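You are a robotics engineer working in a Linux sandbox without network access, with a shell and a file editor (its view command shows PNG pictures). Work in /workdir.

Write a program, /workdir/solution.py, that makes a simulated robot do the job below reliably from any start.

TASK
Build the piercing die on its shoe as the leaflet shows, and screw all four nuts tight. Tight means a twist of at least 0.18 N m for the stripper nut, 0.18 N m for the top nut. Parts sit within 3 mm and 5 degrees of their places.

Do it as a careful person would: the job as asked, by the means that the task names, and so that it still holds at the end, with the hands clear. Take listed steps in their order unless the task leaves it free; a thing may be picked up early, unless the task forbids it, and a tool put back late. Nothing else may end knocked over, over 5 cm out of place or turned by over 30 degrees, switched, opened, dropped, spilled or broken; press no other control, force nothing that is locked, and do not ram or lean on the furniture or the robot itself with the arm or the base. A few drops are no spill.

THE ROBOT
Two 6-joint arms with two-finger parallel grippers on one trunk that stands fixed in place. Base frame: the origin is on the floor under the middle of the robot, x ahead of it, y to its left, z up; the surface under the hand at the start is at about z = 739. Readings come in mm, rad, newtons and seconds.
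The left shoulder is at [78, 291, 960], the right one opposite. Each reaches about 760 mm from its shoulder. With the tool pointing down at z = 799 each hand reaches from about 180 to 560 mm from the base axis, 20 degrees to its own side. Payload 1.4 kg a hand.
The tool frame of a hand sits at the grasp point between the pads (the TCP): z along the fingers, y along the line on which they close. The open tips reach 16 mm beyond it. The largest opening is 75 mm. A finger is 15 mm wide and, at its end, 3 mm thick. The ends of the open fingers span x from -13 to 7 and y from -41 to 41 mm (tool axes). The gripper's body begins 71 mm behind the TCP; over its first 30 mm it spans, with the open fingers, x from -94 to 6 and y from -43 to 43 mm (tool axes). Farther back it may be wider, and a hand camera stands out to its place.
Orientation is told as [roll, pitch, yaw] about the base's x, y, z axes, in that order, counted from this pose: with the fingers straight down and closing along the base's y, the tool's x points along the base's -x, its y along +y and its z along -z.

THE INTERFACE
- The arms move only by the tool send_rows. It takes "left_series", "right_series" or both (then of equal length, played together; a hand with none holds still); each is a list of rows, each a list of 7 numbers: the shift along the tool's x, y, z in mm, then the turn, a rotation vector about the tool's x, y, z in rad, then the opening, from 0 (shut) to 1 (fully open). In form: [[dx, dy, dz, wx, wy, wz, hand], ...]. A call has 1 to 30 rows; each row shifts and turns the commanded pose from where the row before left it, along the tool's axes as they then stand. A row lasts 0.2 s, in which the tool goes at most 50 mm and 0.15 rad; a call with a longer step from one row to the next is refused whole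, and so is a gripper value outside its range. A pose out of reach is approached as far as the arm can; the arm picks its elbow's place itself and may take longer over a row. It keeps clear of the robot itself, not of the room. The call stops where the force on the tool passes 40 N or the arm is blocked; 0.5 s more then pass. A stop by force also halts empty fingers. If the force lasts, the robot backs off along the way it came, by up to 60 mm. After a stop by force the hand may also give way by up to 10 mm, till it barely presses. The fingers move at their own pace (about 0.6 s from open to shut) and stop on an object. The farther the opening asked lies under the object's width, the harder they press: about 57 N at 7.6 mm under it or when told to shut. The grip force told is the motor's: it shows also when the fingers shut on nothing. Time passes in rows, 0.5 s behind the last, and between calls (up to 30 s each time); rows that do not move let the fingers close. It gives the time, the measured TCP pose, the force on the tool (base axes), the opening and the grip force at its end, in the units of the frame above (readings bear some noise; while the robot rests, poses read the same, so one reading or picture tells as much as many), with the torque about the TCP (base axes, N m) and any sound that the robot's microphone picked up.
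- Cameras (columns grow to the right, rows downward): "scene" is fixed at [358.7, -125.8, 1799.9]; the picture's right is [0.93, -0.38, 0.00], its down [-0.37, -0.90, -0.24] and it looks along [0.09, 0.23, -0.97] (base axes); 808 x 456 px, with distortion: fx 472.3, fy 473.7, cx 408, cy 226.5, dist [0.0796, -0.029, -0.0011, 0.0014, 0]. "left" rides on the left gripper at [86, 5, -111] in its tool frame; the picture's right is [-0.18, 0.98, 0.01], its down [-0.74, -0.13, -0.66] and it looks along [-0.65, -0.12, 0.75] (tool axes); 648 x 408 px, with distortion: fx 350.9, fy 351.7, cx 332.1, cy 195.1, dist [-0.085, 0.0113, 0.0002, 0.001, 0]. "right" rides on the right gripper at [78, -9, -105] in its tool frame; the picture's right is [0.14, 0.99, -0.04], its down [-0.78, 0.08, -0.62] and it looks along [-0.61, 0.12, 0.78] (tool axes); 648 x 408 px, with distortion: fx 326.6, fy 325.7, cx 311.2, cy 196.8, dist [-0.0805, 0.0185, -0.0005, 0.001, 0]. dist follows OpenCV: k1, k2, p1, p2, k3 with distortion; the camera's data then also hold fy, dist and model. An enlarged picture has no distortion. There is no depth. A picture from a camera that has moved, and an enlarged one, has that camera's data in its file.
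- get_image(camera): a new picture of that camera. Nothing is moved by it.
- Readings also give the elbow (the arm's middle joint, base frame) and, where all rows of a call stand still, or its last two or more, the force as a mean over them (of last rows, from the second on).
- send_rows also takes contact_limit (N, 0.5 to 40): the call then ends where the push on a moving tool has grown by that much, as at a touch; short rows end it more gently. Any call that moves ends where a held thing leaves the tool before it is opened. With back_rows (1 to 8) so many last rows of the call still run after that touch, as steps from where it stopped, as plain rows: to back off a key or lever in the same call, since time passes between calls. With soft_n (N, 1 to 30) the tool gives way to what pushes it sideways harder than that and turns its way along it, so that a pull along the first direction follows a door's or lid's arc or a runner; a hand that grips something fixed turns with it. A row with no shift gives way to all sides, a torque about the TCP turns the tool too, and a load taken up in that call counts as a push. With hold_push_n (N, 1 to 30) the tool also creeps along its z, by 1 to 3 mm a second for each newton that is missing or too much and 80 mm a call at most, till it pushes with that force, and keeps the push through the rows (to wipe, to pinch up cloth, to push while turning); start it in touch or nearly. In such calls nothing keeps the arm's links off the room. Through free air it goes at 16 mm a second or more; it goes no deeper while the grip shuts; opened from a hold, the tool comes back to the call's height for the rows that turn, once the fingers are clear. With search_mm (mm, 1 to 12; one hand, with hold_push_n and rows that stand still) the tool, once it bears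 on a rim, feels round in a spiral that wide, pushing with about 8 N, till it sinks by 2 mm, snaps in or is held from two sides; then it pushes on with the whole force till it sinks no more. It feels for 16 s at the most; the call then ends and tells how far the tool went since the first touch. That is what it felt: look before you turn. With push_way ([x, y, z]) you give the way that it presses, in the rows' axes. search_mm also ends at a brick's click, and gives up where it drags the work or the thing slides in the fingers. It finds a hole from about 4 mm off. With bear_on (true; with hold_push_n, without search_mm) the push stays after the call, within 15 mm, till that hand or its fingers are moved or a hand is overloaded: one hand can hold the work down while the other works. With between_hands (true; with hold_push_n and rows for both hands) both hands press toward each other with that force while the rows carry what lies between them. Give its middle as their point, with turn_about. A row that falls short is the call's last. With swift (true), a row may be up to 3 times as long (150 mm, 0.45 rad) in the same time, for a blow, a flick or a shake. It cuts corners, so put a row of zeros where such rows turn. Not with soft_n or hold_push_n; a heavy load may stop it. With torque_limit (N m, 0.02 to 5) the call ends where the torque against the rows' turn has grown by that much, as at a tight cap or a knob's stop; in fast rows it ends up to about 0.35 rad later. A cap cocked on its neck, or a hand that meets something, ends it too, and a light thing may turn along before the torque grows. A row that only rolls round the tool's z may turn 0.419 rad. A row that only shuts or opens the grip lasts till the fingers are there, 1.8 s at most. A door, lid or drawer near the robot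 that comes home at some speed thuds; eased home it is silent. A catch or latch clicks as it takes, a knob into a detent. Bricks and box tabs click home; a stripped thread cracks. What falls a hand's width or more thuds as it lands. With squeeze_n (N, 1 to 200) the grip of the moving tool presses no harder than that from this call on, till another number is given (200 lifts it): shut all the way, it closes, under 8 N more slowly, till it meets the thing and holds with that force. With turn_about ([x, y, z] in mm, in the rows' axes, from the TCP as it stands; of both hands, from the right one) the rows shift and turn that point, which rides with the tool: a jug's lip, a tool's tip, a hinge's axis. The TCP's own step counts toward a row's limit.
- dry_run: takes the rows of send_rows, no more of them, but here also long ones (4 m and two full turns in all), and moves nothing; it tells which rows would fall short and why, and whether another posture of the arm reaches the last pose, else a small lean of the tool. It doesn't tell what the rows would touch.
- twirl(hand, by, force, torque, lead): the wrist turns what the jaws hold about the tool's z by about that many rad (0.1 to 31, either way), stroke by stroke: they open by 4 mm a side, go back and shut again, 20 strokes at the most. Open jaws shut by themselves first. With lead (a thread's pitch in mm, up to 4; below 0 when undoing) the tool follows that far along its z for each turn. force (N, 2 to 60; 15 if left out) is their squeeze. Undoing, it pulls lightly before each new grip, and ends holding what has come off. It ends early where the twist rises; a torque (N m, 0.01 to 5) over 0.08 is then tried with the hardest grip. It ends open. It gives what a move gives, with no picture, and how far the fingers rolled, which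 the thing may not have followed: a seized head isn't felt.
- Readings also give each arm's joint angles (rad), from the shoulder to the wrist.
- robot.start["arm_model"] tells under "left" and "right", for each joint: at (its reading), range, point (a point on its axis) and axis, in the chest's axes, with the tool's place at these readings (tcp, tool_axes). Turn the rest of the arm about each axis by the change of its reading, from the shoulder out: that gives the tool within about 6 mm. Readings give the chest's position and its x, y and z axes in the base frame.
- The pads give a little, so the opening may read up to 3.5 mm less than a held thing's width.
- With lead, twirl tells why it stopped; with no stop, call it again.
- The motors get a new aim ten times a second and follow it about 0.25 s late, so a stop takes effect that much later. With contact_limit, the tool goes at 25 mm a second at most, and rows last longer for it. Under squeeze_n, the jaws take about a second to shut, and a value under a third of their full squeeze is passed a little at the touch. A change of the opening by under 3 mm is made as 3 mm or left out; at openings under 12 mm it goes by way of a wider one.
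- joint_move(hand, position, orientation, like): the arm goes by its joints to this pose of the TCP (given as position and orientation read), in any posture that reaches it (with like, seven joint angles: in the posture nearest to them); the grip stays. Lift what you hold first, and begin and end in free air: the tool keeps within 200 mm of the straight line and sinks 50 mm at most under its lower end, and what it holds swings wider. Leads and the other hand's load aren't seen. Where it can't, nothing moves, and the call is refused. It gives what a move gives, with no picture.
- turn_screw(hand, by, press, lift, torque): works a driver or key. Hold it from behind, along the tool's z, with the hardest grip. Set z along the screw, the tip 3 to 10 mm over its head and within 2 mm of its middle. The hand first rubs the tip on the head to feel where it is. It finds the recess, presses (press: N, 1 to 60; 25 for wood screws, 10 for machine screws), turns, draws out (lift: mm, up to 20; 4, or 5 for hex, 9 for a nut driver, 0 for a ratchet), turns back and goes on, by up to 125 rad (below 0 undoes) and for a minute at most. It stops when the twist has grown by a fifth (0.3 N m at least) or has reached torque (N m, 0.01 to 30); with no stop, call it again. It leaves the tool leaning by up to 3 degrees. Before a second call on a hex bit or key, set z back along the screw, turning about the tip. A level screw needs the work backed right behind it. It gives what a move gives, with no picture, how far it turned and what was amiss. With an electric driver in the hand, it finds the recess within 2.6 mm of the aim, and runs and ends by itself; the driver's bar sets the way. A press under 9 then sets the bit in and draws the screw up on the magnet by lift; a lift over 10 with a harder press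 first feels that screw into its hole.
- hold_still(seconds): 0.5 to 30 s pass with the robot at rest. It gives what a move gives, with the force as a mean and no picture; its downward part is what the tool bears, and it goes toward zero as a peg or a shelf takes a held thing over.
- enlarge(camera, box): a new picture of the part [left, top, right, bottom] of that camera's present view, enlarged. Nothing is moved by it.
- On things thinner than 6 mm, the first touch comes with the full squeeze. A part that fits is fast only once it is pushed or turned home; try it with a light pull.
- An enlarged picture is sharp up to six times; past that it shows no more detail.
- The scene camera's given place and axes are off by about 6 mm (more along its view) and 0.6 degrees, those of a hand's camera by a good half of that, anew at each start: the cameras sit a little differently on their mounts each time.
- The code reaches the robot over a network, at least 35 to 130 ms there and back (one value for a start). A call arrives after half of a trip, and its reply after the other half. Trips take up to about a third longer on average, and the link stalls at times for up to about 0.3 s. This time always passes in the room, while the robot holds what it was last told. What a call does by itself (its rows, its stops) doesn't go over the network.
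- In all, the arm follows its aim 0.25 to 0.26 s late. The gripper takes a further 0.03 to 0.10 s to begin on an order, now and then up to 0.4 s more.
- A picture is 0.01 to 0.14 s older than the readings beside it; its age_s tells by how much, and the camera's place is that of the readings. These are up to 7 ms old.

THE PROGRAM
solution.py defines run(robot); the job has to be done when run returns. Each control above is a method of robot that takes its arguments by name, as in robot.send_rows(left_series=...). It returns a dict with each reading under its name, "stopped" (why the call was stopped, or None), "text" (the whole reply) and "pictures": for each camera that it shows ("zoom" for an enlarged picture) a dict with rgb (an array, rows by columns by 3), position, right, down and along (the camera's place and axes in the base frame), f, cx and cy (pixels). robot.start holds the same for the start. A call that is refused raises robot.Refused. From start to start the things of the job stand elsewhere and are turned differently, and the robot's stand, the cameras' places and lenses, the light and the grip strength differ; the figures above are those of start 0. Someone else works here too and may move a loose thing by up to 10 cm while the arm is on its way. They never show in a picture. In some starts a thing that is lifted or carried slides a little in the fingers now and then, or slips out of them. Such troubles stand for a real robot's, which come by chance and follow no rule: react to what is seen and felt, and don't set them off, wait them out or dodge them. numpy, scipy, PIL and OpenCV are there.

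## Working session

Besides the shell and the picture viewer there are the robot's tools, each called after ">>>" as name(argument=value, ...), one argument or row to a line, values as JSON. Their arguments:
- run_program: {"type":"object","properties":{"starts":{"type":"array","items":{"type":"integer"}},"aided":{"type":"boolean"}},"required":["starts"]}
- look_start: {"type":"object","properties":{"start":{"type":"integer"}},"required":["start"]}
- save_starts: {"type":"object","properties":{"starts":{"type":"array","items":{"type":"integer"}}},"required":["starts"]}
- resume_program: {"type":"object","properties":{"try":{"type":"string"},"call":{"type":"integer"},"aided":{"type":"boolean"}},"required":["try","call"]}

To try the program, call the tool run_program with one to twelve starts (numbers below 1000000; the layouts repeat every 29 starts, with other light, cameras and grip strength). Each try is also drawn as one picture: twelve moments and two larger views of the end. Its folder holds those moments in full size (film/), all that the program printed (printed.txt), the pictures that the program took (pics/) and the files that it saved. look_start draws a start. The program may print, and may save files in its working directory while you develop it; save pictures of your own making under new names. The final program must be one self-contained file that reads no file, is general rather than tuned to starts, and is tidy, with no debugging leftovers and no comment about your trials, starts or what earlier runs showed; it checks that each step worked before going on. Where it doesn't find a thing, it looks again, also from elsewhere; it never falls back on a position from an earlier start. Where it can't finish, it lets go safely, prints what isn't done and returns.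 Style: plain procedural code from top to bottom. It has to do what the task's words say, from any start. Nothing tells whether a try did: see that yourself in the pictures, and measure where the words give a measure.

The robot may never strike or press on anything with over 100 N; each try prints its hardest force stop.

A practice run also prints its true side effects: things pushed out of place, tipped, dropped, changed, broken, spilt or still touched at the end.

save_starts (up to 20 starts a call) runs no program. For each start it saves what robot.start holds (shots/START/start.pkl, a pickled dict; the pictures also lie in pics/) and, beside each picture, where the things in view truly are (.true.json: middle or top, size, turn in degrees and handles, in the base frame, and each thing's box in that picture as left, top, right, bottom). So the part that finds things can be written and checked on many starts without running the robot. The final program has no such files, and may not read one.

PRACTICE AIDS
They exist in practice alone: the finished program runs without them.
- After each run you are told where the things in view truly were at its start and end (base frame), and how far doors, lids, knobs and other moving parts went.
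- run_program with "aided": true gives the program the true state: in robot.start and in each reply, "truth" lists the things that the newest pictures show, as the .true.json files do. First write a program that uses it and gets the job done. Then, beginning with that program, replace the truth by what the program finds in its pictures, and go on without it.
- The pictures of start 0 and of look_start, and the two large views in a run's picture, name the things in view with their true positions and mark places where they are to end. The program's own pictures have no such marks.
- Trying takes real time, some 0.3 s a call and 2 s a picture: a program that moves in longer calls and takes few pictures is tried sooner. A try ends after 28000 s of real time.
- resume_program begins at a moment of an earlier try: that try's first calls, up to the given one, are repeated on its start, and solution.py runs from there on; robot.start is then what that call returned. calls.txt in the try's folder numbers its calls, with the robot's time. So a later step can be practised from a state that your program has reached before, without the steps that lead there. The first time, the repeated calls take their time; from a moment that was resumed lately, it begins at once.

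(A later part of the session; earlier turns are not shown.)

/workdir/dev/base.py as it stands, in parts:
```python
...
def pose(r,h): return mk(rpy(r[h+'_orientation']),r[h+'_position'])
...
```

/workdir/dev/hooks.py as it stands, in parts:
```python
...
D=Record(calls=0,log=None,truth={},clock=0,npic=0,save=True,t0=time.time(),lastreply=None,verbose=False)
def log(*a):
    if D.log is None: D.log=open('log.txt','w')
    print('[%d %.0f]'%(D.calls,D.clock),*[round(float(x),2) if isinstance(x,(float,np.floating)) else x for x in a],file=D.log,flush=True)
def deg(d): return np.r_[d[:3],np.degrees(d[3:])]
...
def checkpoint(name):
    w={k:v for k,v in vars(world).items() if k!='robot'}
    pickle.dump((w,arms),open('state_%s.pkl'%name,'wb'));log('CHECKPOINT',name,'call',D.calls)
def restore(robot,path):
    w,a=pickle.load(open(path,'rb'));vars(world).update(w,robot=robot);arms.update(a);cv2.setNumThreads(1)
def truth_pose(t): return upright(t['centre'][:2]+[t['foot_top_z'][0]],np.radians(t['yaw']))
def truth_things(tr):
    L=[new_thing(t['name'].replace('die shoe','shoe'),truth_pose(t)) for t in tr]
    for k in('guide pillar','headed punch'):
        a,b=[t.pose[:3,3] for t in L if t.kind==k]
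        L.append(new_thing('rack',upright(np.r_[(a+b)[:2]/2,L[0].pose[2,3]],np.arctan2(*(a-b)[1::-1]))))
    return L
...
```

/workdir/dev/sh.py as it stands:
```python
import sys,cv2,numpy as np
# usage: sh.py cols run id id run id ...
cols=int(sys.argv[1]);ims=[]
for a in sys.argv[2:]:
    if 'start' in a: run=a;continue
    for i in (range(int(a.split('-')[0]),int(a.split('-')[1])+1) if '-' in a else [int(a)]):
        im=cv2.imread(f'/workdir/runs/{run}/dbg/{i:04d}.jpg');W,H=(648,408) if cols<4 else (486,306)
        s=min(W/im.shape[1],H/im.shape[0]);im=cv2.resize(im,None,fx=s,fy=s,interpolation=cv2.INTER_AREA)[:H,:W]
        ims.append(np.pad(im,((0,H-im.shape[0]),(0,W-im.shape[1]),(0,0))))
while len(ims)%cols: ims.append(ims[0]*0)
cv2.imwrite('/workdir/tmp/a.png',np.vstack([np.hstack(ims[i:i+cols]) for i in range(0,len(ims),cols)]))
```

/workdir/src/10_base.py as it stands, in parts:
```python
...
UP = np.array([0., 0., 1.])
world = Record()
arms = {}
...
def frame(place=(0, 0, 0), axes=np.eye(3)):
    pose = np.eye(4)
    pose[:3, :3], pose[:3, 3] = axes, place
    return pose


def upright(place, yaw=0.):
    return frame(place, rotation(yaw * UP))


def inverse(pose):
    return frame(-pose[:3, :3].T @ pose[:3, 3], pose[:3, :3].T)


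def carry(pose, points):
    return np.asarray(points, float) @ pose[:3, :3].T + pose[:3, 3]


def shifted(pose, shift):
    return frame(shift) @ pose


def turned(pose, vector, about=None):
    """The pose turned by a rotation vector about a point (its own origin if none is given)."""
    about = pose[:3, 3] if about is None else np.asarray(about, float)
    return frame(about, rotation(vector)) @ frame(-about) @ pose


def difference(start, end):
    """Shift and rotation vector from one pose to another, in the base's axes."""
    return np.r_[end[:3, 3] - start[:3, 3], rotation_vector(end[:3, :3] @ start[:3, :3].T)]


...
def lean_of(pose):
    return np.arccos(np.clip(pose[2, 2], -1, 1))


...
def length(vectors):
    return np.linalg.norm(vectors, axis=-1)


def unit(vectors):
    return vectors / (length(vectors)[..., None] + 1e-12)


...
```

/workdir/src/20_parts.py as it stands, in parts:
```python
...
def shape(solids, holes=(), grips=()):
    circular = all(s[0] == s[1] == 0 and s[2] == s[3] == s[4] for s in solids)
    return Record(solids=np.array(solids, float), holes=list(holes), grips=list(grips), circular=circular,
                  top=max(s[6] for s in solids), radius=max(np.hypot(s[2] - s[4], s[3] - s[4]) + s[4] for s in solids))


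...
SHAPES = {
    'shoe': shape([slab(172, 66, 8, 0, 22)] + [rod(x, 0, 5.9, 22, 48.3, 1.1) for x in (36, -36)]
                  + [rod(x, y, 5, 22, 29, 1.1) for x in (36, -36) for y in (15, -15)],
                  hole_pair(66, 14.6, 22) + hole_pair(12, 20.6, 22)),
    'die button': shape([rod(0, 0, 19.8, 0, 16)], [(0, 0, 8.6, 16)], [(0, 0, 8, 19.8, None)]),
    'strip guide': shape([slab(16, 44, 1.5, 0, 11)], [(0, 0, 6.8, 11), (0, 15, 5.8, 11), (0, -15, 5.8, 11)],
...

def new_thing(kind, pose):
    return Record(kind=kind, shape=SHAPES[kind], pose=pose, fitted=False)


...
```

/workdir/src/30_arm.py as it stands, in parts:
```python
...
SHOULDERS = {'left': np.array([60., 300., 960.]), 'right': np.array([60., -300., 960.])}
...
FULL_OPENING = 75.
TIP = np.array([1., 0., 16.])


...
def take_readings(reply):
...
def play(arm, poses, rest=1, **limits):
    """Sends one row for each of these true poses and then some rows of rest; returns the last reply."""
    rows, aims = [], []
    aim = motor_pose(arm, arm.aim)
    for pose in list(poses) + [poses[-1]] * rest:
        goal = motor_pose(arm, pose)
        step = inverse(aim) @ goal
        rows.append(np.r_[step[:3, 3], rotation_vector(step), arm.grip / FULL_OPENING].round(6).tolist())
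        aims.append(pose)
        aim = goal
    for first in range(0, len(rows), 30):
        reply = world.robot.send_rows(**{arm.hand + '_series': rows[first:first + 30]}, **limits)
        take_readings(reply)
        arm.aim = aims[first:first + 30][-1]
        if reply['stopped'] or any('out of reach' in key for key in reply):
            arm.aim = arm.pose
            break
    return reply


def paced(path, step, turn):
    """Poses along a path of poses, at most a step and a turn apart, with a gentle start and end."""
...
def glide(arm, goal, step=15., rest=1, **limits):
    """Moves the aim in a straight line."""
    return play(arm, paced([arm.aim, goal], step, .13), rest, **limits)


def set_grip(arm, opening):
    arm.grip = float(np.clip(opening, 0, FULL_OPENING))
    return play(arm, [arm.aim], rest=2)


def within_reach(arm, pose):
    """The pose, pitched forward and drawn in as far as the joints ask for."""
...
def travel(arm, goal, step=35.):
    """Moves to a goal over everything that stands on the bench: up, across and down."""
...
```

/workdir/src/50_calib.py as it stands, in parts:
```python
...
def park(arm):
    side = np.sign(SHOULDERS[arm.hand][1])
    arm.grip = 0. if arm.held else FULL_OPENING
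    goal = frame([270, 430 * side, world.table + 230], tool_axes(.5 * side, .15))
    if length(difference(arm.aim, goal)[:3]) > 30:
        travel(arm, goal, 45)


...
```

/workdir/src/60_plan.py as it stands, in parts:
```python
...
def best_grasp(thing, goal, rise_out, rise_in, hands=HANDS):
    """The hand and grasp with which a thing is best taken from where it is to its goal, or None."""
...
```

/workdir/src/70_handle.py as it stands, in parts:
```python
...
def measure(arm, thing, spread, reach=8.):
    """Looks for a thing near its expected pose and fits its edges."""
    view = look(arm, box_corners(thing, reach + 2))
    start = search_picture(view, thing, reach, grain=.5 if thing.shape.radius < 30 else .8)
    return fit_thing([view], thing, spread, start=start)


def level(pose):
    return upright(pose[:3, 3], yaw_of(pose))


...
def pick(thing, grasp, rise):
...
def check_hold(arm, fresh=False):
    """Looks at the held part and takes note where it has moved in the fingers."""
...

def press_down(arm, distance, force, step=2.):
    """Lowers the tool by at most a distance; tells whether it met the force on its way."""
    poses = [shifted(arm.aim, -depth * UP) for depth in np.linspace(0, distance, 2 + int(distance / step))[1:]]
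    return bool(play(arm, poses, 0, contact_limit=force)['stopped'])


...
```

```bash
cd /workdir && grep -v '!' runs/017_start4/log.txt | cut -c1-170 | head -150
```

```text
[0 0] GRASP die button right 5.54 0.0 19.49
[2 93]    fit [1] die button share 0.82 101 d [-0.47 -0.99 -1.41  0.    0.    0.  ]
[5 96]    fit [2] die button share 0.87 102 d [-0.04 -1.02 -0.33  0.    0.    0.  ]
[7 98]    fit [3] die button share 0.82 102 d [-0.26 -0.3   0.17  0.    0.    0.  ]
[13 104]    fit [4] die button share 0.88 63 d [-0.17  0.56  0.33  0.31 -0.14  0.  ]
[13 104] opening 18.3 force [ 1.5  0.9 -0.8] hold err [-0.45  0.04 -0.72  0.21 -0.27 -0.  ]
[15 110]    fit [5] shoe share 0.73 288 d [-2.07  1.1  -1.94 -0.24  0.16  0.37]
[16 110]    fit [6] die button share 0.79 65 d [ 0.59 -0.08 -0.03  0.08 -0.   -0.  ]
[16 110]   peck 0 [ 1.4 -0.5 17.4  0.2 -0.2  0.6] [0. 0. 2.]
[19 114]    fit [7] shoe share 0.75 253 d [ 1.03 -0.59  0.74  0.02  0.14 -0.2 ]
[20 114]    fit [8] die button share 0.83 50 d [ 0.29  0.07 -0.1  -0.02  0.11  0.  ]
[20 114]   peck 1 [ 0.  -0.2 -2.7  0.3 -0.2  0.1] [ 2. -0.  4.]
[23 118]    fit [9] shoe share 0.71 256 d [-0.67  0.19 -0.11  0.04  0.1   0.12]
[24 118]    fit [10] die button share 0.82 48 d [ 0.15  0.05 -0.19 -0.01  0.1  -0.  ]
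[24 118]   peck 2 [ 0.2 -0.1 -1.9 -0.1 -0.3 -0.5] [0. 0. 2.]
[27 123]    fit [11] shoe share 0.74 256 d [ 0.74 -0.73  0.05 -0.07 -0.01 -0.11]
[28 123]    fit [12] die button share 0.82 50 d [ 0.24 -0.02 -0.13  0.03  0.07 -0.  ]
[28 123]   peck 3 [-0.1  0.  -1.8 -0.5 -0.2 -0.5] [-0. -1.  2.]
[31 127]    fit [13] shoe share 0.73 251 d [-0.2  -0.05 -0.05  0.09 -0.12  0.08]
[32 127]    fit [14] die button share 0.81 48 d [ 0.06 -0.29  0.05 -0.01  0.06  0.  ]
[32 127]   peck 4 [ 0.   0.2 -2.2  0.2  0.6 -0.5] [0. 1. 3.]
[35 131]    fit [15] shoe share 0.74 257 d [ 0.54 -0.24 -0.37 -0.07  0.12 -0.14]
[36 131]    fit [16] die button share 0.88 63 d [ 0.01  0.15 -0.01  0.15  0.15 -0.  ]
[36 131]   peck 5 [-0.6  0.6  0.9  0.1 -0.2  0.6] [-4. -3. -0.]
[39 135]    fit [17] shoe share 0.69 257 d [ 0.06  0.07 -0.04  0.    0.06 -0.01]
[40 135]    fit [18] die button share 0.8 48 d [-0.14 -0.08 -0.26 -0.01  0.09 -0.  ]
[40 135]   peck 6 [ 0.   0.2 -0.4 -0.2 -0.1  0.6] [-6. -3. -1.]
[43 139]    fit [19] shoe share 0.74 263 d [-0.38 -0.07  0.04  0.    0.01  0.05]
[44 139]    fit [20] die button share 0.81 63 d [-0.07 -0.19 -0.06 -0.02 -0.11 -0.  ]
[44 139]   peck 7 [ 1.1 -0.1  1.9  0.4 -0.6  0.3] [-4. -3.  0.]
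[47 144]    fit [21] shoe share 0.76 256 d [-0.19  0.49  0.37  0.01 -0.09  0.06]
[48 144]    fit [22] die button share 0.78 48 d [ 0.19 -0.03 -0.19  0.13 -0.09 -0.  ]
[48 144]   peck 8 [-1.5 -1.8  0.1 -0.2  0.3 -0.4] [ 1. -1.  4.]
[51 148]    fit [23] shoe share 0.74 256 d [-0.38  0.39  0.04  0.06 -0.03  0.09]
[52 148]    fit [24] die button share 0.78 48 d [ 0.01 -0.31  0.    0.02 -0.07 -0.  ]
[52 148]   peck 9 [ 0.3  0.3 -2.7 -0.   0.1 -0.6] [-5. -3. -2.]
[55 152]    fit [25] shoe share 0.73 255 d [ 0.74 -0.41 -0.02 -0.02 -0.01 -0.08]
[56 152]    fit [26] die button share 0.84 50 d [ 0.25 -0.03  0.04  0.02 -0.03 -0.  ]
[56 152]   peck 10 [-0.   0.1 -2.5 -0.  -0.1 -0.6] [2. 2. 2.]
[59 157]    fit [27] shoe share 0.76 263 d [ 0.04  0.25 -0.29  0.01  0.04  0.02]
[60 157]    fit [28] die button share 0.8 50 d [ 0.2   0.02 -0.02 -0.03  0.05 -0.  ]
[60 157]   peck 11 [ 1.9 -1.3  0.2 -0.3  0.1  0.6] [-1. -2.  3.]
[63 161]    fit [29] shoe share 0.76 263 d [-0.96  0.18  0.38  0.02  0.02 -0.  ]
[64 161]    fit [30] die button share 0.74 48 d [ 0.09 -0.01 -0.13 -0.01 -0.02  0.  ]
[64 161]   peck 12 [ 0.3 -1.2 -0.1  0.1 -0.1  0.6] [2. 0. 4.]
[67 165]    fit [31] shoe share 0.74 258 d [-0.6   0.6  -0.32 -0.03  0.04  0.14]
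[68 165]    fit [32] die button share 0.8 48 d [ 0.03 -0.08  0.05 -0.08 -0.1   0.  ]
[68 165]   peck 13 [ 0.2  1.8  0.6  0.3 -0.1 -0.2] [-4. -3.  0.]
[71 169]    fit [33] shoe share 0.76 256 d [ 0.59 -0.77 -0.08 -0.09 -0.06 -0.13]
[72 169]    fit [34] die button share 0.77 48 d [-0.06 -0.06 -0.18  0.04 -0.11 -0.  ]
[72 169]   peck 14 [-0.3  1.6  0.6  0.2  0.2 -0.3] [-4. -3.  1.]
[75 173]    fit [35] shoe share 0.75 263 d [ 0.68 -0.19  0.37 -0.03  0.02 -0.03]
[76 173]    fit [36] die button share 0.78 50 d [ 0.45 -0.07  0.07  0.11 -0.07 -0.  ]
[76 173]   peck 15 [-2.4 -0.6 -0.3 -0.1  0.1 -0.3] [0. 1. 4.]
[79 177]    fit [37] shoe share 0.71 247 d [ 0.89 -0.66 -0.2   0.09 -0.   -0.09]
[80 177]    fit [38] die button share 0.82 48 d [ 0.16  0.03 -0.   -0.07 -0.02  0.  ]
[80 177]   peck 16 [ 0.2 -0.2 -1.1  0.1  0.1 -0.1] [-5. -4. -2.]
[83 182]    fit [39] shoe share 0.74 261 d [-1.17  0.89  0.11  0.04  0.05  0.14]
[84 182]    fit [40] die button share 0.78 48 d [ 0.18 -0.2   0.08  0.01 -0.07  0.  ]
[84 182]   peck 17 [ 1.7 -0.4 -0.2 -0.2 -0.2  0.4] [-1. -1.  3.]
[87 186]    fit [41] shoe share 0.74 262 d [ 0.23 -0.01 -0.24  0.04 -0.08 -0.03]
[88 186]    fit [42] die button share 0.8 48 d [ 0.08 -0.03  0.13 -0.1  -0.12  0.  ]
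[88 186]   peck 18 [ 0.6 -1.4 -0.2 -0.2 -0.2  0.3] [ 1. -0.  3.]
[91 190]    fit [43] shoe share 0.72 257 d [-0.72  0.44  0.04 -0.06  0.06  0.08]
[92 190]    fit [44] die button share 0.74 50 d [ 0.39 -0.09  0.04 -0.03  0.05 -0.  ]
[92 190]   peck 19 [-0.6  0.2 -1.7 -0.1 -0.2  0.5] [ 0. -0.  3.]
[95 194]    fit [45] shoe share 0.77 258 d [-0.03 -0.13 -0.29 -0.02 -0.07  0.06]
[96 194]    fit [46] die button share 0.8 63 d [ 0.23 -0.11 -0.16 -0.05 -0.31 -0.  ]
[96 194]   peck 20 [ 1.  -0.1  1.4  0.4  0.2 -0.3] [-3. -3. -0.]
[99 199]    fit [47] shoe share 0.73 257 d [ 0.1   0.01  0.48  0.02  0.07 -0.07]
[100 199]    fit [48] die button share 0.79 49 d [ 0.16  0.04  0.18 -0.16 -0.11  0.  ]
[100 199]   peck 21 [-0.2  0.1 -2.2  0.1  0.3 -0.5] [-1.  0.  4.]
[103 203]    fit [49] shoe share 0.76 257 d [ 0.62 -0.62  0.29 -0.04 -0.   -0.1 ]
[104 203]    fit [50] die button share 0.8 48 d [ 0.13 -0.05  0.15 -0.13 -0.07  0.  ]
[104 203]   peck 22 [-0.2  0.3 -2.4 -0.2 -0.2 -0.3] [-1. -1.  3.]
[107 208]    fit [51] shoe share 0.75 258 d [ 0.34 -0.36 -0.15 -0.   -0.02  0.03]
[108 208]    fit [52] die button share 0.77 48 d [ 0.11 -0.08  0.12 -0.1  -0.16  0.  ]
[108 208]   peck 23 [ 0.1  0.1 -3.1 -0.2  0.1 -0.4] [-2. -2.  1.]
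[109 211]   seat True [-1.8  1.7  0.8  0.6  0.6 -0. ] [-0.9 -1.3  6.2]
[112 214]    fit [53] shoe share 0.75 268 d [-1.02  1.75  1.15  0.02 -0.15  0.22]
[113 214]    fit [54] die button share 0.83 76 d [ 0.67  0.2   1.77 -0.04 -0.51 -0.  ]
[113 214] RESULT die button [12.17 -0.02 15.5 ] 0.74 [([426.0, 54.0, 754.0], [746.0, 762.0], 1, -144.0), ([406.0, -117.0, 739.0], [731.0, 747.0], 0, -174.0)] [([427.0, 42
[113 214] CHECKPOINT button12 call 113
[113 214] GRASP die button right 5.34 0.0 19.49
[115 217]    fit [55] die button share 0.69 101 d [-1.08 -1.43 -2.64  0.    0.    0.  ]
[117 218]    fit [56] die button share 0.78 102 d [-0.71  0.92  0.35  0.    0.    0.  ]
[119 220]    fit [57] die button share 0.78 102 d [ 0.13 -0.15  0.18 -0.    0.   -0.  ]
[123 224]    fit [58] die button share 0.8 64 d [ 0.85 -0.76  0.21 -0.46 -0.46 -0.01]
[123 224] opening 18.3 force [-0.1  0.6 -1.8] hold err [-1.03  0.2  -0.57 -0.08 -1.03 -0.  ]
[125 226]    fit [59] shoe share 0.81 263 d [ 1.06 -1.89 -2.02 -0.06  0.12 -0.39]
[126 226]    fit [60] die button share 0.79 64 d [ 0.2   0.2  -0.23  0.06 -0.33  0.  ]
[126 226]   peck 0 [-1.8  0.8 14.6 -0.3 -0.3  1.4] [ 1. -1.  1.]
[129 230]    fit [61] shoe share 0.79 259 d [-0.4   0.16  0.87  0.06 -0.02  0.12]
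[130 230]    fit [62] die button share 0.81 49 d [-0.1   0.03 -0.04  0.03 -0.13  0.  ]
[130 230]   peck 1 [-1.2 -1.3 -0.4 -0.2 -0.   0.1] [3. 1. 4.]
[133 235]    fit [63] shoe share 0.83 240 d [ 0.01 -0.01  0.18 -0.09 -0.06 -0.02]
[134 235]    fit [64] die button share 0.83 49 d [ 0.01  0.02 -0.06 -0.01 -0.03 -0.  ]
[134 235]   peck 2 [ 3.5  4.5 -0.5  0.6  0.  -1. ] [4. 2. 3.]
[137 239]    fit [65] shoe share 0.78 243 d [-0.08  0.07  0.6   0.06 -0.1  -0.03]
[138 239]    fit [66] die button share 0.83 49 d [-0.1   0.04 -0.04 -0.05 -0.08  0.  ]
[138 239]   peck 3 [-3.1 -5.7 -1.  -0.4  0.8 -0.2] [2. 1. 3.]
[141 244]    fit [67] shoe share 0.83 246 d [-0.39  0.51  1.81  0.04 -0.25  0.09]
[142 244]    fit [68] die button share 0.79 50 d [-0.01 -0.19 -0.07  0.08 -0.06  0.  ]
[142 244]   peck 4 [ 6.4  3.7 -2.8  0.5 -0.6  0.1] [-4. -2.  0.]
[145 249]    fit [69] shoe share 0.58 255 d [-3.41  3.02  6.56  0.49 -0.53  0.15]
[146 249]    fit [70] die button share 0.84 50 d [-0.14  0.01 -0.02 -0.06 -0.07  0.  ]
[146 249]   peck 5 [ 1.1 -9.8 -8.8 -1.2  0.6  0.4] [-4. -3.  0.]
[149 255]    fit [71] shoe share 0.12 238 d [-6.71  1.31 -8.78  0.32  0.25 -1.93]
[150 255]    fit [72] die button share 0.87 41 d [ 0.18 -0.06 -0.26  0.16 -0.07  0.  ]
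[150 255]   peck 6 [ 0.7 -1.6 -9.7 -0.8  0.1  0.7] [-1. -2.  4.]
[153 260]    fit [73] shoe share 0.13 245 d [-7.61  1.52 -6.51 -0.05  0.33 -2.05]
[154 260]    fit [74] die button share 0.87 42 d [ 0.34 -0.05 -0.03  0.06 -0.01  0.  ]
[154 260]   peck 7 [-1.3 -2.  -9.9 -0.7  0.2  0.3] [-1. -2.  5.]
[157 266]    fit [75] shoe share 0.1 248 d [-7.39  2.27 -4.81  0.01  0.33 -1.53]
[158 266]    fit [76] die button share 0.86 41 d [-0.03  0.02 -0.22  0.07 -0.13  0.  ]
[158 266]   peck 8 [ 0.3 -0.7 -8.8 -0.5  0.1  0.2] [-4. -4. -0.]
[159 268]   seat True [-0.9 -0.2 -1.7  0.7  1.1 -0.1] [ 2.7 -0.1  5.2]
[162 271]    fit [77] shoe share 0.19 289 d [-5.73  2.04 -3.1   0.04  0.19  0.78]
[163 271]    fit [78] die button share 0.79 60 d [ 1.2   0.13  0.49 -0.37 -0.68 -0.01]
[163 271] RESULT die button [-8.39 -0.08 12.25] 11.72 [([426.0, 54.0, 754.0], [746.0, 762.0], 1, -144.0), ([425.0, 34.0, 761.0], [753.0, 768.0], 0, 176.0)] [([427.0, 42.0
[163 271] CHECKPOINT button-12 call 163
[163 271] GRASP strip guide left 2.66 0.0 43.32
[166 279]    fit [79] strip guide share 0.75 148 d [-5.11  1.34  0.84  0.   -0.   -0.15]
[168 280]    fit [80] strip guide share 0.78 148 d [-0.87 -0.39  0.29  0.   -0.   -0.3 ]
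[170 282]    fit [81] strip guide share 0.81 148 d [-0.05  0.09 -0.06  0.   -0.    0.08]
[173 285]    fit [82] strip guide share 0.77 130 d [ 0.73 -0.18  0.58 -0.24  0.97 -0.  ]
[173 285] opening 42.6 force [ 1.5 -1.1 -2.5] hold err [-0.08 -0.35 -1.02  0.    1.18  0.01]
[175 289]    fit [83] shoe share 0.14 305 d [-4.12 -3.65  4.37 -0.43 -0.18 -0.64]
[176 289]    fit [84] strip guide share 0.73 131 d [ 0.08  0.06  0.18 -0.15  0.08 -0.04]
[176 289]   peck 0 [ 4.9  2.7 12.2  0.3 -0.4  0.6] [ 0.  0. -0.]
[179 293]    fit [85] shoe share 0.14 272 d [ 3.14 -1.7   2.75 -0.7  -0.1   0.61]
[180 293]    fit [86] strip guide share 0.73 126 d [ 0.48  0.15  0.27  0.14  0.11 -0.03]
[180 293]   peck 1 [-1.9  0.8 -7.   0.4 -0.2 -0.1] [ 0. -1.  5.]
[183 298]    fit [87] shoe share 0.11 302 d [ 3.03  0.18  4.02 -0.24 -0.21  0.53]
[184 298]    fit [88] strip guide share 0.78 111 d [ 0.58 -0.56 -0.55  0.17  0.14 -0.08]
[184 298]   peck 2 [ -1.1  -2.7 -11.8  -0.3   0.4  -0. ] [0. 0. 0.]
[187 304]    fit [89] shoe share 0.11 307 d [ 3.38 -0.14  3.04 -0.55 -0.34  0.11]
[188 304]    fit [90] strip guide share 0.8 111 d [ 0.74 -0.49 -0.34 -0.06 -0.01 -0.1 ]
[188 304]   peck 3 [  0.6  -3.1 -12.6  -0.4   0.5  -0. ] [-0.  1.  1.]
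[191 309]    fit [91] shoe share 0.11 294 d [ 2.98 -1.17  3.4  -0.44 -0.21  0.31]
[192 309]    fit [92] strip guide share 0.75 127 d [-0.49  0.98  0.18  0.14  0.06  0.04]
[192 309]   peck 4 [-2.8 -0.5 -6.8 -0.1  0.4 -0.1] [-1. -0.  3.]
[195 314]    fit [93] shoe share 0.13 298 d [ 3.4   0.27  3.83 -0.04 -0.33  1.13]
[196 314]    fit [94] strip guide share 0.72 126 d [ 0.16 -0.1   0.29  0.06 -0.04 -0.1 ]
[196 314]   peck 5 [  2.9  -1.5 -12.6  -0.3  -0.1   0.2] [0. 0. 1.]
[199 320]    fit [95] shoe share 0.11 308 d [ 3.71  0.84  4.65 -0.39 -0.2   0.52]
[200 320]    fit [96] strip guide share 0.75 127 d [-0.17 -0.18  0.46  0.25  0.03 -0.04]
[200 320]   peck 6 [ 1.1  0.1 -7.1 -0.2 -0.1  0.2] [0. 0. 4.]
[201 322]   seat True [ 1.3  0.6 18.2  0.3 -0.6 -0.1] [-2.5  2.2  0.1]
[202 323]   seat True [ 1.8  0.5 18.2  0.5 -0.5 -0.1] [-1.   0.1  3.5]
```

View /workdir/start0/pics/000_scene.png

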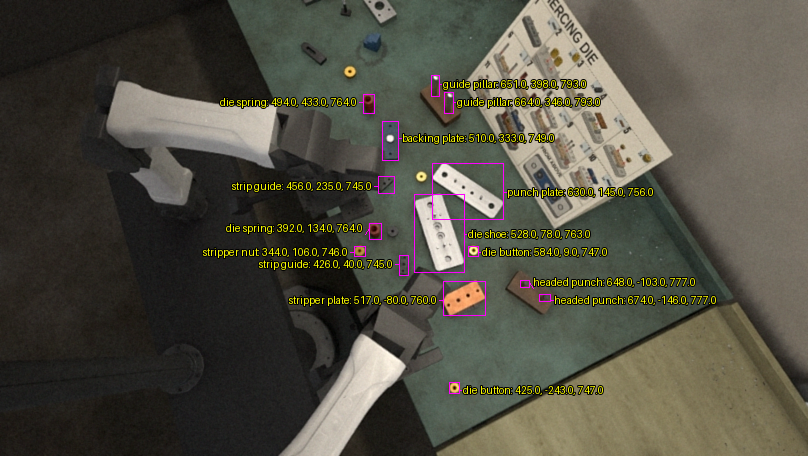

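```bash
cd /workdir && python3 dev/sh.py 3 017_start4 7 8 61 63 65 67 69 71 72
```

```text
(no output)
```

View /workdir/tmp/a.png

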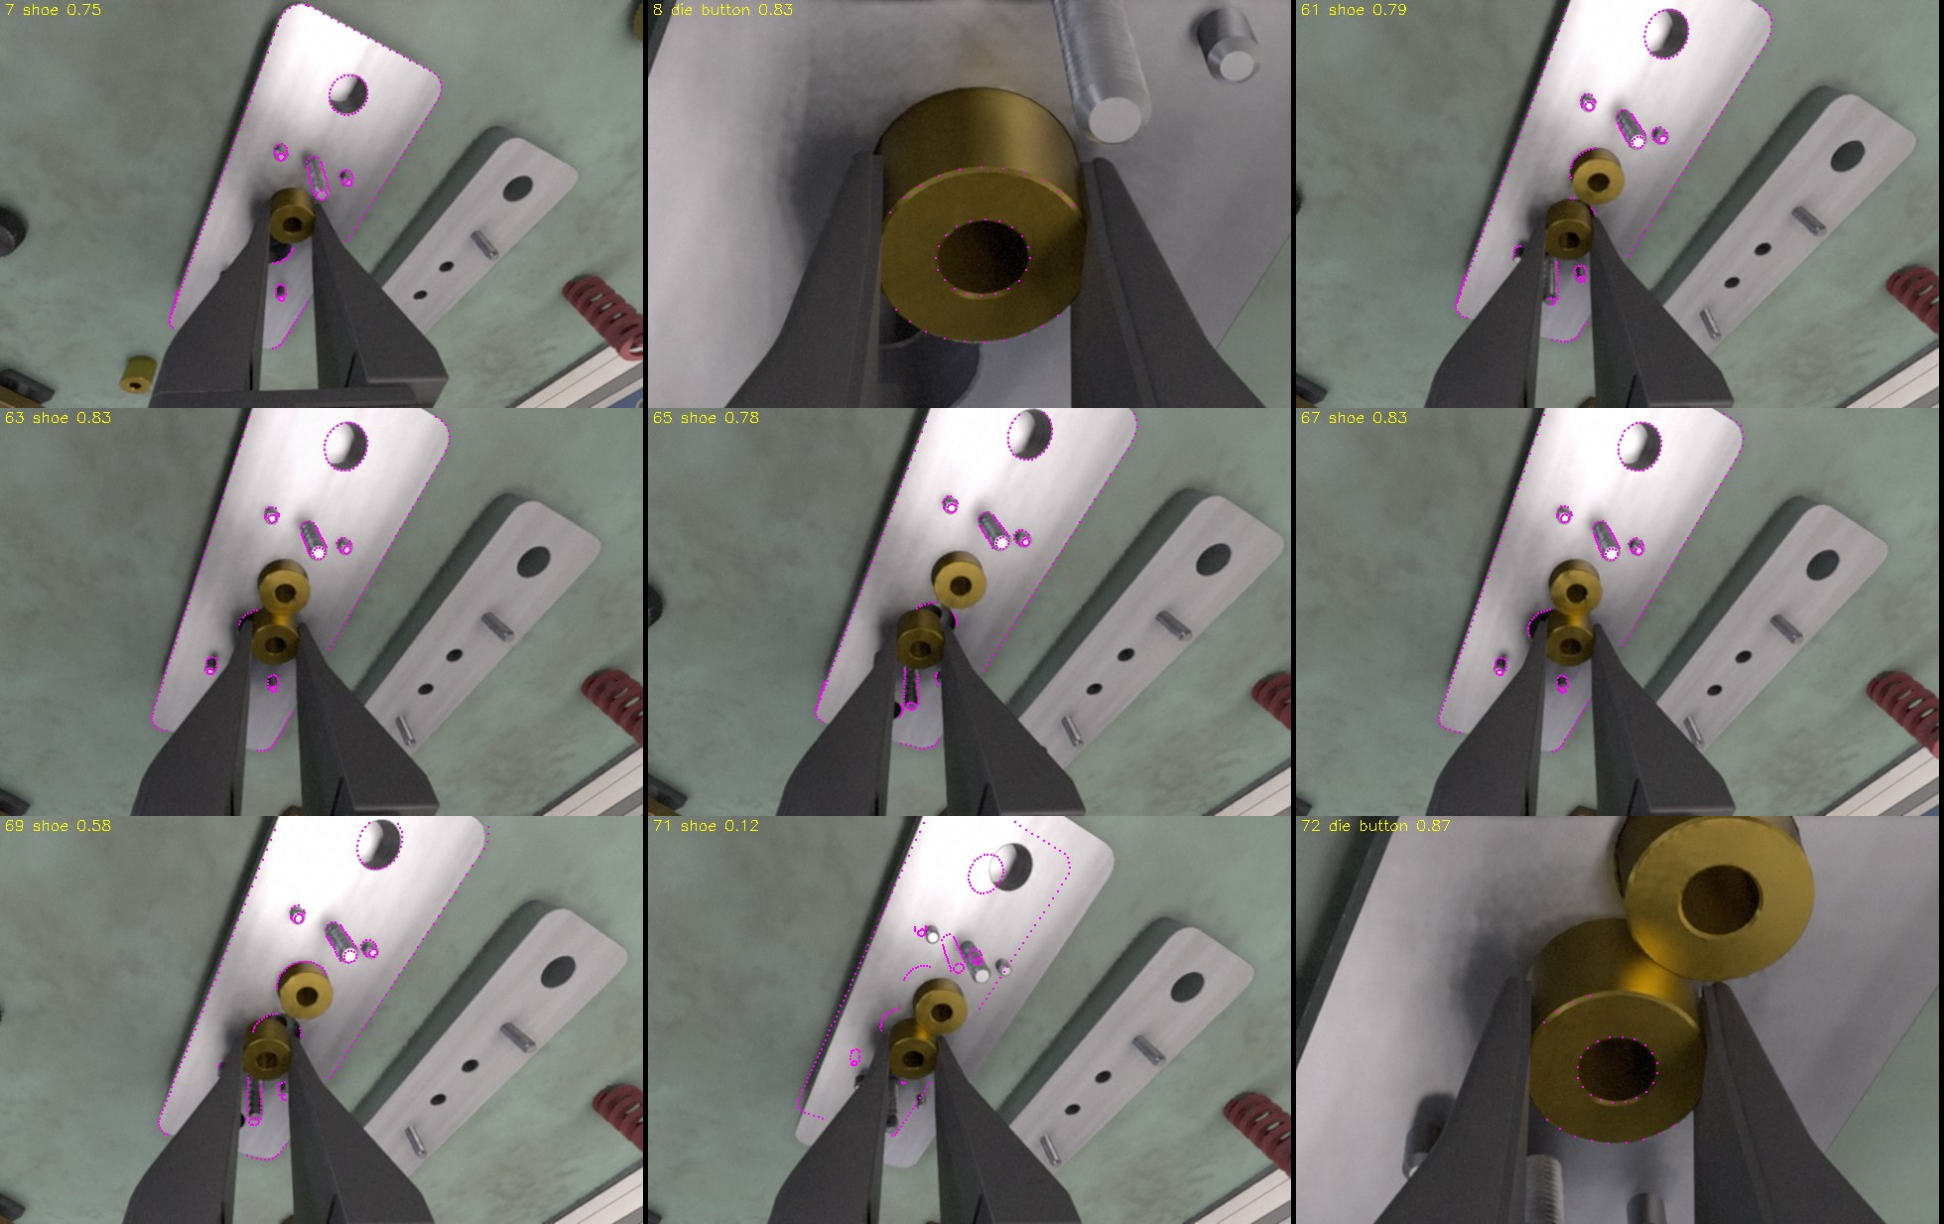

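```bash
cd /workdir && python3 - <<'E'
import re
def sub(path,old,new,cnt=1):
    s=open(path).read();assert old in s,(path,old);open(path,'w').write(s.replace(old,new,cnt))
sub('src/10_base.py','''    return frame(-pose[:3, :3].T @ pose[:3, 3], pose[:3, :3].T)''','''    return np.linalg.inv(pose)''')
sub('src/30_arm.py','''            arm.aim = arm.pose
            break
    return reply''','''            arm.aim = min(aims[max(first - 1, 0):first + 30], key=lambda aim: length(difference(aim, arm.pose) * POSE_WEIGHTS))
            break
    return reply''')
sub('src/30_arm.py','''TIP = np.array([1., 0., 16.])''','''TIP = np.array([1., 0., 16.])
POSE_WEIGHTS = np.array([1, 1, 1, 100, 100, 100])''')
sub('src/20_parts.py',"[(0, 0, 8, 19.8, None)]","[(0, 0, 9, 19.8, None)]")
sub('src/20_parts.py',"pose=pose, fitted=False)","pose=pose, seat=None)")
sub('src/20_parts.py','''

def new_thing''','''

# The leaflet's steps: the part, its places along the base part, the heights over the base part's foot
# at which it first touches and at which it is home, and the push that takes it there.
STEPS = [Record(kind=kind, places=places, base=base, entry=entry, home=home, push=push) for kind, places, base, entry, home, push in (
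    ('die button', (12, -12), 'shoe', 22, 14, 30),
    ('strip guide', (36, -36), 'shoe', 48.3, 22, 10),
    ('stripper plate', (0,), 'shoe', 48.3, 33, 10),
    ('stripper nut', (36, -36), 'shoe', 48.3, 41, 6),
    ('guide pillar', (66, -66), 'shoe', 22, 4, 30),
    ('die spring', (66, -66), 'shoe', 96, 22, 8),
    ('punch plate', (0,), 'shoe', 96, 72, 10),
    ('headed punch', (12, -12), 'punch plate', 16, -38, 8),
    ('backing plate', (0,), 'punch plate', 34, 16, 10),
    ('top nut', (36, -36), 'punch plate', 34, 26.5, 6))]


def new_thing''')
s=open('src/70_handle.py').read()
s=s[:s.index('def press_down')]+'''def fitted(kind=None):
    return [thing for thing in world.things if thing.seat is not None and kind in (None, thing.kind)]


def sight_die(arm, base, reach=7.):
    """Measures the part that the next one goes on, and with it all that is built so far."""
    base.pose = level(base.pose)
    found = measure(arm, base, [reach, reach, 3, .006, .006, .004 * reach], reach)
    seen = found.share > .4 and found.count > 30
    shoe = (found.pose if seen else base.pose) @ inverse(base.seat)
    for thing in fitted():
        thing.pose = shoe @ thing.seat
    return seen


def lower(arm, distance, step=4.):
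    glide(arm, shifted(arm.aim, -distance * UP), step, rest=2)


def enter(arm, base, entry, sink, push=10.):
    """Sets the held part on its place again and again, corrected by sight each time, till it sinks in."""
    thing = arm.held
    travel(arm, shifted(level(base.pose) @ entry @ inverse(arm.hold), 20 * UP))
    side = np.cross(UP, unit((arm.pose[:3, 3] - SHOULDERS[arm.hand]) * [1, 1, 0]))
    line, depth = shifted(arm.aim, (carry(base.pose, entry[:3, 3])[2] - thing.pose[2, 3]) * UP), -7.
    for attempt in range(25):
        top = max(10., 12 - depth)
        lifted = shifted(arm.aim, (line[2, 3] + top - 2 - arm.aim[2, 3]) * UP)
        play(arm, paced([arm.aim, lifted, shifted(line, top * UP + 3 * side), shifted(line, (top - 5) * UP), shifted(line, -depth * UP)], 5, .1), 2)
        sight_die(arm, base)
        check_hold(arm)
        miss = difference(thing.pose, base.pose @ entry)
        log('  peck', attempt, depth, deg(-miss).round(1), arm.force.round(0))
        if not attempt:
            weight, depth = arm.force[2], push / 2 + 1
            line = shifted(line, (miss[2] + 7) * UP)
        elif miss[2] > sink and length(miss[:2]) < 1.5:
            return True
        else:
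            sight = thing.pose[:3, 3] - (arm.pose @ arm.mount)[:3, 3]
            miss[:3] -= np.clip(miss[2] - .3, -1, 1) * sight / sight[2]
            depth += np.clip((push + weight - arm.force[2]) / 3, -2, 2)
        gain = 1 if attempt < 2 or length(miss[:2]) > 3 else .6
        turn = gain * miss[3:] * [.7, .7, 0 if thing.shape.circular else 1]
        line = shifted(turned(line, turn, carry(line, arm.hold[:3, 3])), gain * miss[:3] * [1, 1, 0])
    return False


def push_home(arm, base, seat, push):
    """Slides the held part down to its seat; gives the height that it still lacks."""
    thing = arm.held
    for _ in range(12):
        miss = difference(thing.pose, base.pose @ seat)
        log('  home', deg(-miss).round(1), arm.force.round(0))
        if arm.force[2] > push:
            break
        lower(arm, np.clip(max(-miss[2] - 2, (push + 2 - arm.force[2]) / 2.5), 2, 3 + (32 - arm.force[2]) / 3))
    sight_die(arm, base)
    check_hold(arm)
    log('  home', deg(difference(base.pose @ seat, thing.pose)).round(1))
    return difference(base.pose @ seat, thing.pose)[2]


def let_go(arm, width, rise):
    """Eases the push, opens the fingers a little and draws them up."""
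    for _ in range(3):
        if arm.force[2] > 5:
            lower(arm, -max(2, (arm.force[2] - 3) / 2))
    arm.held = None
    set_grip(arm, width + 7)
    glide(arm, within_reach(arm, shifted(arm.aim, rise * UP)))
'''
open('src/70_handle.py','w').write(s)
E
cat > dev/ed.py <<'E'
def sub(path,old,new,cnt=1):
    path='/workdir/'+path
    s=open(path).read();assert old in s,(path,old);open(path,'w').write(s.replace(old,new,cnt))
def func(path,name,new):
    """replace top-level def name by new text (or append)"""
    import re
    path='/workdir/'+path;s=open(path).read()
    m=re.search(r'^def %s\(.*?(?=^\S|\Z)'%name,s[:],re.S|re.M)
    if m:
        i=m.start();j=re.search(r'^[^\s)]',s[i+1+s[i:].index('\n'):],re.M);j=len(s) if j is None else i+1+s[i:].index('\n')+j.start()
        s=s[:i]+(new.strip('\n')+('\n\n\n' if j<len(s) else '\n') if new else '')+s[j:]
    else: s=s.rstrip('\n')+'\n\n\n'+new.strip('\n')+'\n'
    open(path,'w').write(s)
E
cat > tmp/exp.py <<'E'
def of(kind): return [t for t in world.things if t.kind==kind and t.seat is None]
def tru(kind): return [(t['centre'],t['foot_top_z'],t.get('tilt'),t['yaw']) for t in D.truth if t['name']==kind]
def verify(arm,thing,ref):
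    sight_die(arm,ref)
    f=measure(arm,thing,[3,3,5,.02,.02,.02],8);thing.pose=f.pose;thing.seat=inverse(world.shoe.pose)@f.pose
    log('RESULT',thing.kind,(inverse(ref.pose)@thing.pose)[:3,3]/world.scale,np.degrees(lean_of(inverse(ref.pose)@thing.pose)),tru(thing.kind),tru('die shoe'))
def bring(thing,st,x,sink=2.5,push=10):
    k=world.scale;ref=fitted(st.base)[0];rise=32 if st.kind in('guide pillar','headed punch') else 15
    g=best_grasp(thing,level(ref.pose@frame(np.array([x,0,st.home])*k)),rise+5,(st.entry-st.home)*k+14);arm=g.arm
    log('GRASP',thing.kind,arm.hand,g.cost,np.degrees(g.tilt),g.width)
    park(arms['left' if arm.hand=='right' else 'right'])
    seat=level(inverse(level(ref.pose))@g.goal)
    pick(thing,g,rise);log('opening',arm.opening,'force',arm.force,'hold err',deg(difference(inverse(g.frame),arm.hold)))
    ok=enter(arm,ref,seat@frame((st.entry-st.home)*k*UP),sink,push)
    return arm,g,seat,ref
def whole(thing,st,x):
    arm,g,seat,ref=bring(thing,st,x,push=min(st.push,12))
    push_home(arm,ref,seat,st.push)
    let_go(arm,g.width,thing.shape.top-g.height+30);thing.seat=ref.seat@seat;verify(arm,thing,ref)
    checkpoint(thing.kind.replace(' ','_')+str(x))
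def add(kind,x,y,G): world.things.append(new_thing(kind,G@upright([x,y,731])))
def resume(robot,path):
    restore(robot,'/workdir/runs/'+path);take_readings(robot.start)
    for t in world.things: t.shape=SHAPES[t.kind]
E
cat > solution.py <<'E'
SRC='/workdir/src'
exec(open('/workdir/dev/hooks.py').read());exec(open('/workdir/tmp/exp.py').read())
@guarded
def run(robot):
    resume(robot,'011_start4/state_cal.pkl');D.calls=68
    for t in world.things: t.seat=None
    G=world.shoe.pose@inverse(upright([427,42,731],np.radians(96)));world.shoe.seat=frame()
    for t in world.things[1:]: t.pose=G@t.pose
    add('stripper nut',384,174,G);add('top nut',312,-30,G)
    for st in STEPS[:3]:
        for x in st.places: whole(of(st.kind)[0],st,x)
    arm,g,seat,ref=bring(of('stripper nut')[1],STEPS[3],36,sink=.7,push=6)
    checkpoint('nuton')
E
```

```text
(no output)
```

>>> resume_program(
  try="011_start4",
  call=68,
  aided=true,
)

```text
start 4: the program ran to its end; ended at 377 s after 251 calls; force stops 0; side effects: none; picture: runs/018_start4/film.png
truly, at the start (base frame, mm): die shoe middle [427.0, 42.0, 755.0], turned 96.0 degrees; stripper plate middle [328.0, -196.0, 750.0], turned 60.0 degrees; punch plate middle [523.0, 45.0, 748.0], turned 94.0 degrees; backing plate middle [384.0, 267.0, 741.0], turned -107.0 degrees; die button middle [444.0, -175.0, 739.0], turned 21.0 degrees; strip guide middle [314.0, 115.0, 737.0], turned 12.0 degrees; guide pillar middle [586.0, 318.0, 784.0], turned 145.0 degrees; die spring middle [526.0, 491.0, 756.0], turned 158.0 degrees; headed punch middle [545.0, -127.0, 768.0], turned -109.0 degrees; die button middle [406.0, -117.0, 739.0], turned -174.0 degrees; strip guide middle [484.0, 347.0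, 737.0], turned -67.0 degrees; guide pillar middle [585.0, 265.0, 784.0], turned 51.0 degrees; die spring middle [634.0, 78.0, 756.0], turned 178.0 degrees; headed punch middle [544.0, -176.0, 768.0], turned -78.0 degrees; stripper nut middle [517.0, 193.0, 738.0], turned 101.0 degrees; top nut middle [262.0, 275.0, 738.0], turned -151.0 degrees
truly, at the end (base frame, mm): die shoe middle [427.0, 42.0, 755.0], turned 96.0 degrees; stripper plate middle [427.0, 43.0, 772.0], turned 96.0 degrees; punch plate middle [523.0, 45.0, 748.0], turned 94.0 degrees; backing plate middle [384.0, 267.0, 741.0], turned -107.0 degrees; strip guide middle [424.0, 78.0, 758.0], turned -84.0 degrees; guide pillar middle [586.0, 318.0, 784.0], turned 145.0 degrees; die spring middle [526.0, 491.0, 756.0], turned 158.0 degrees; headed punch middle [545.0, -127.0, 768.0], turned -109.0 degrees; die button middle [430.0, 32.0, 758.0], turned 167.0 degrees; strip guide middle [431.0, 7.0, 758.0], turned -84.0 degrees; guide pillar middle [585.0, 265.0, 784.0], turned 51.0 degrees; die spring middle [634.0, 78.0, 756.0], turned 178.0 degrees; stripper nut middle [517.0, 193.0, 738.0], turned 101.0 degrees; top nut middle [262.0, 275.0, 738.0], turned -151.0 degrees; stripper nut middle [384.0, 174.0, 738.0], turned 162.0 degrees; top nut middle [312.0, -30.0, 738.0], turned 10.0 degrees
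EXC AttributeError: 'NoneType' object has no attribute 'arm'
```

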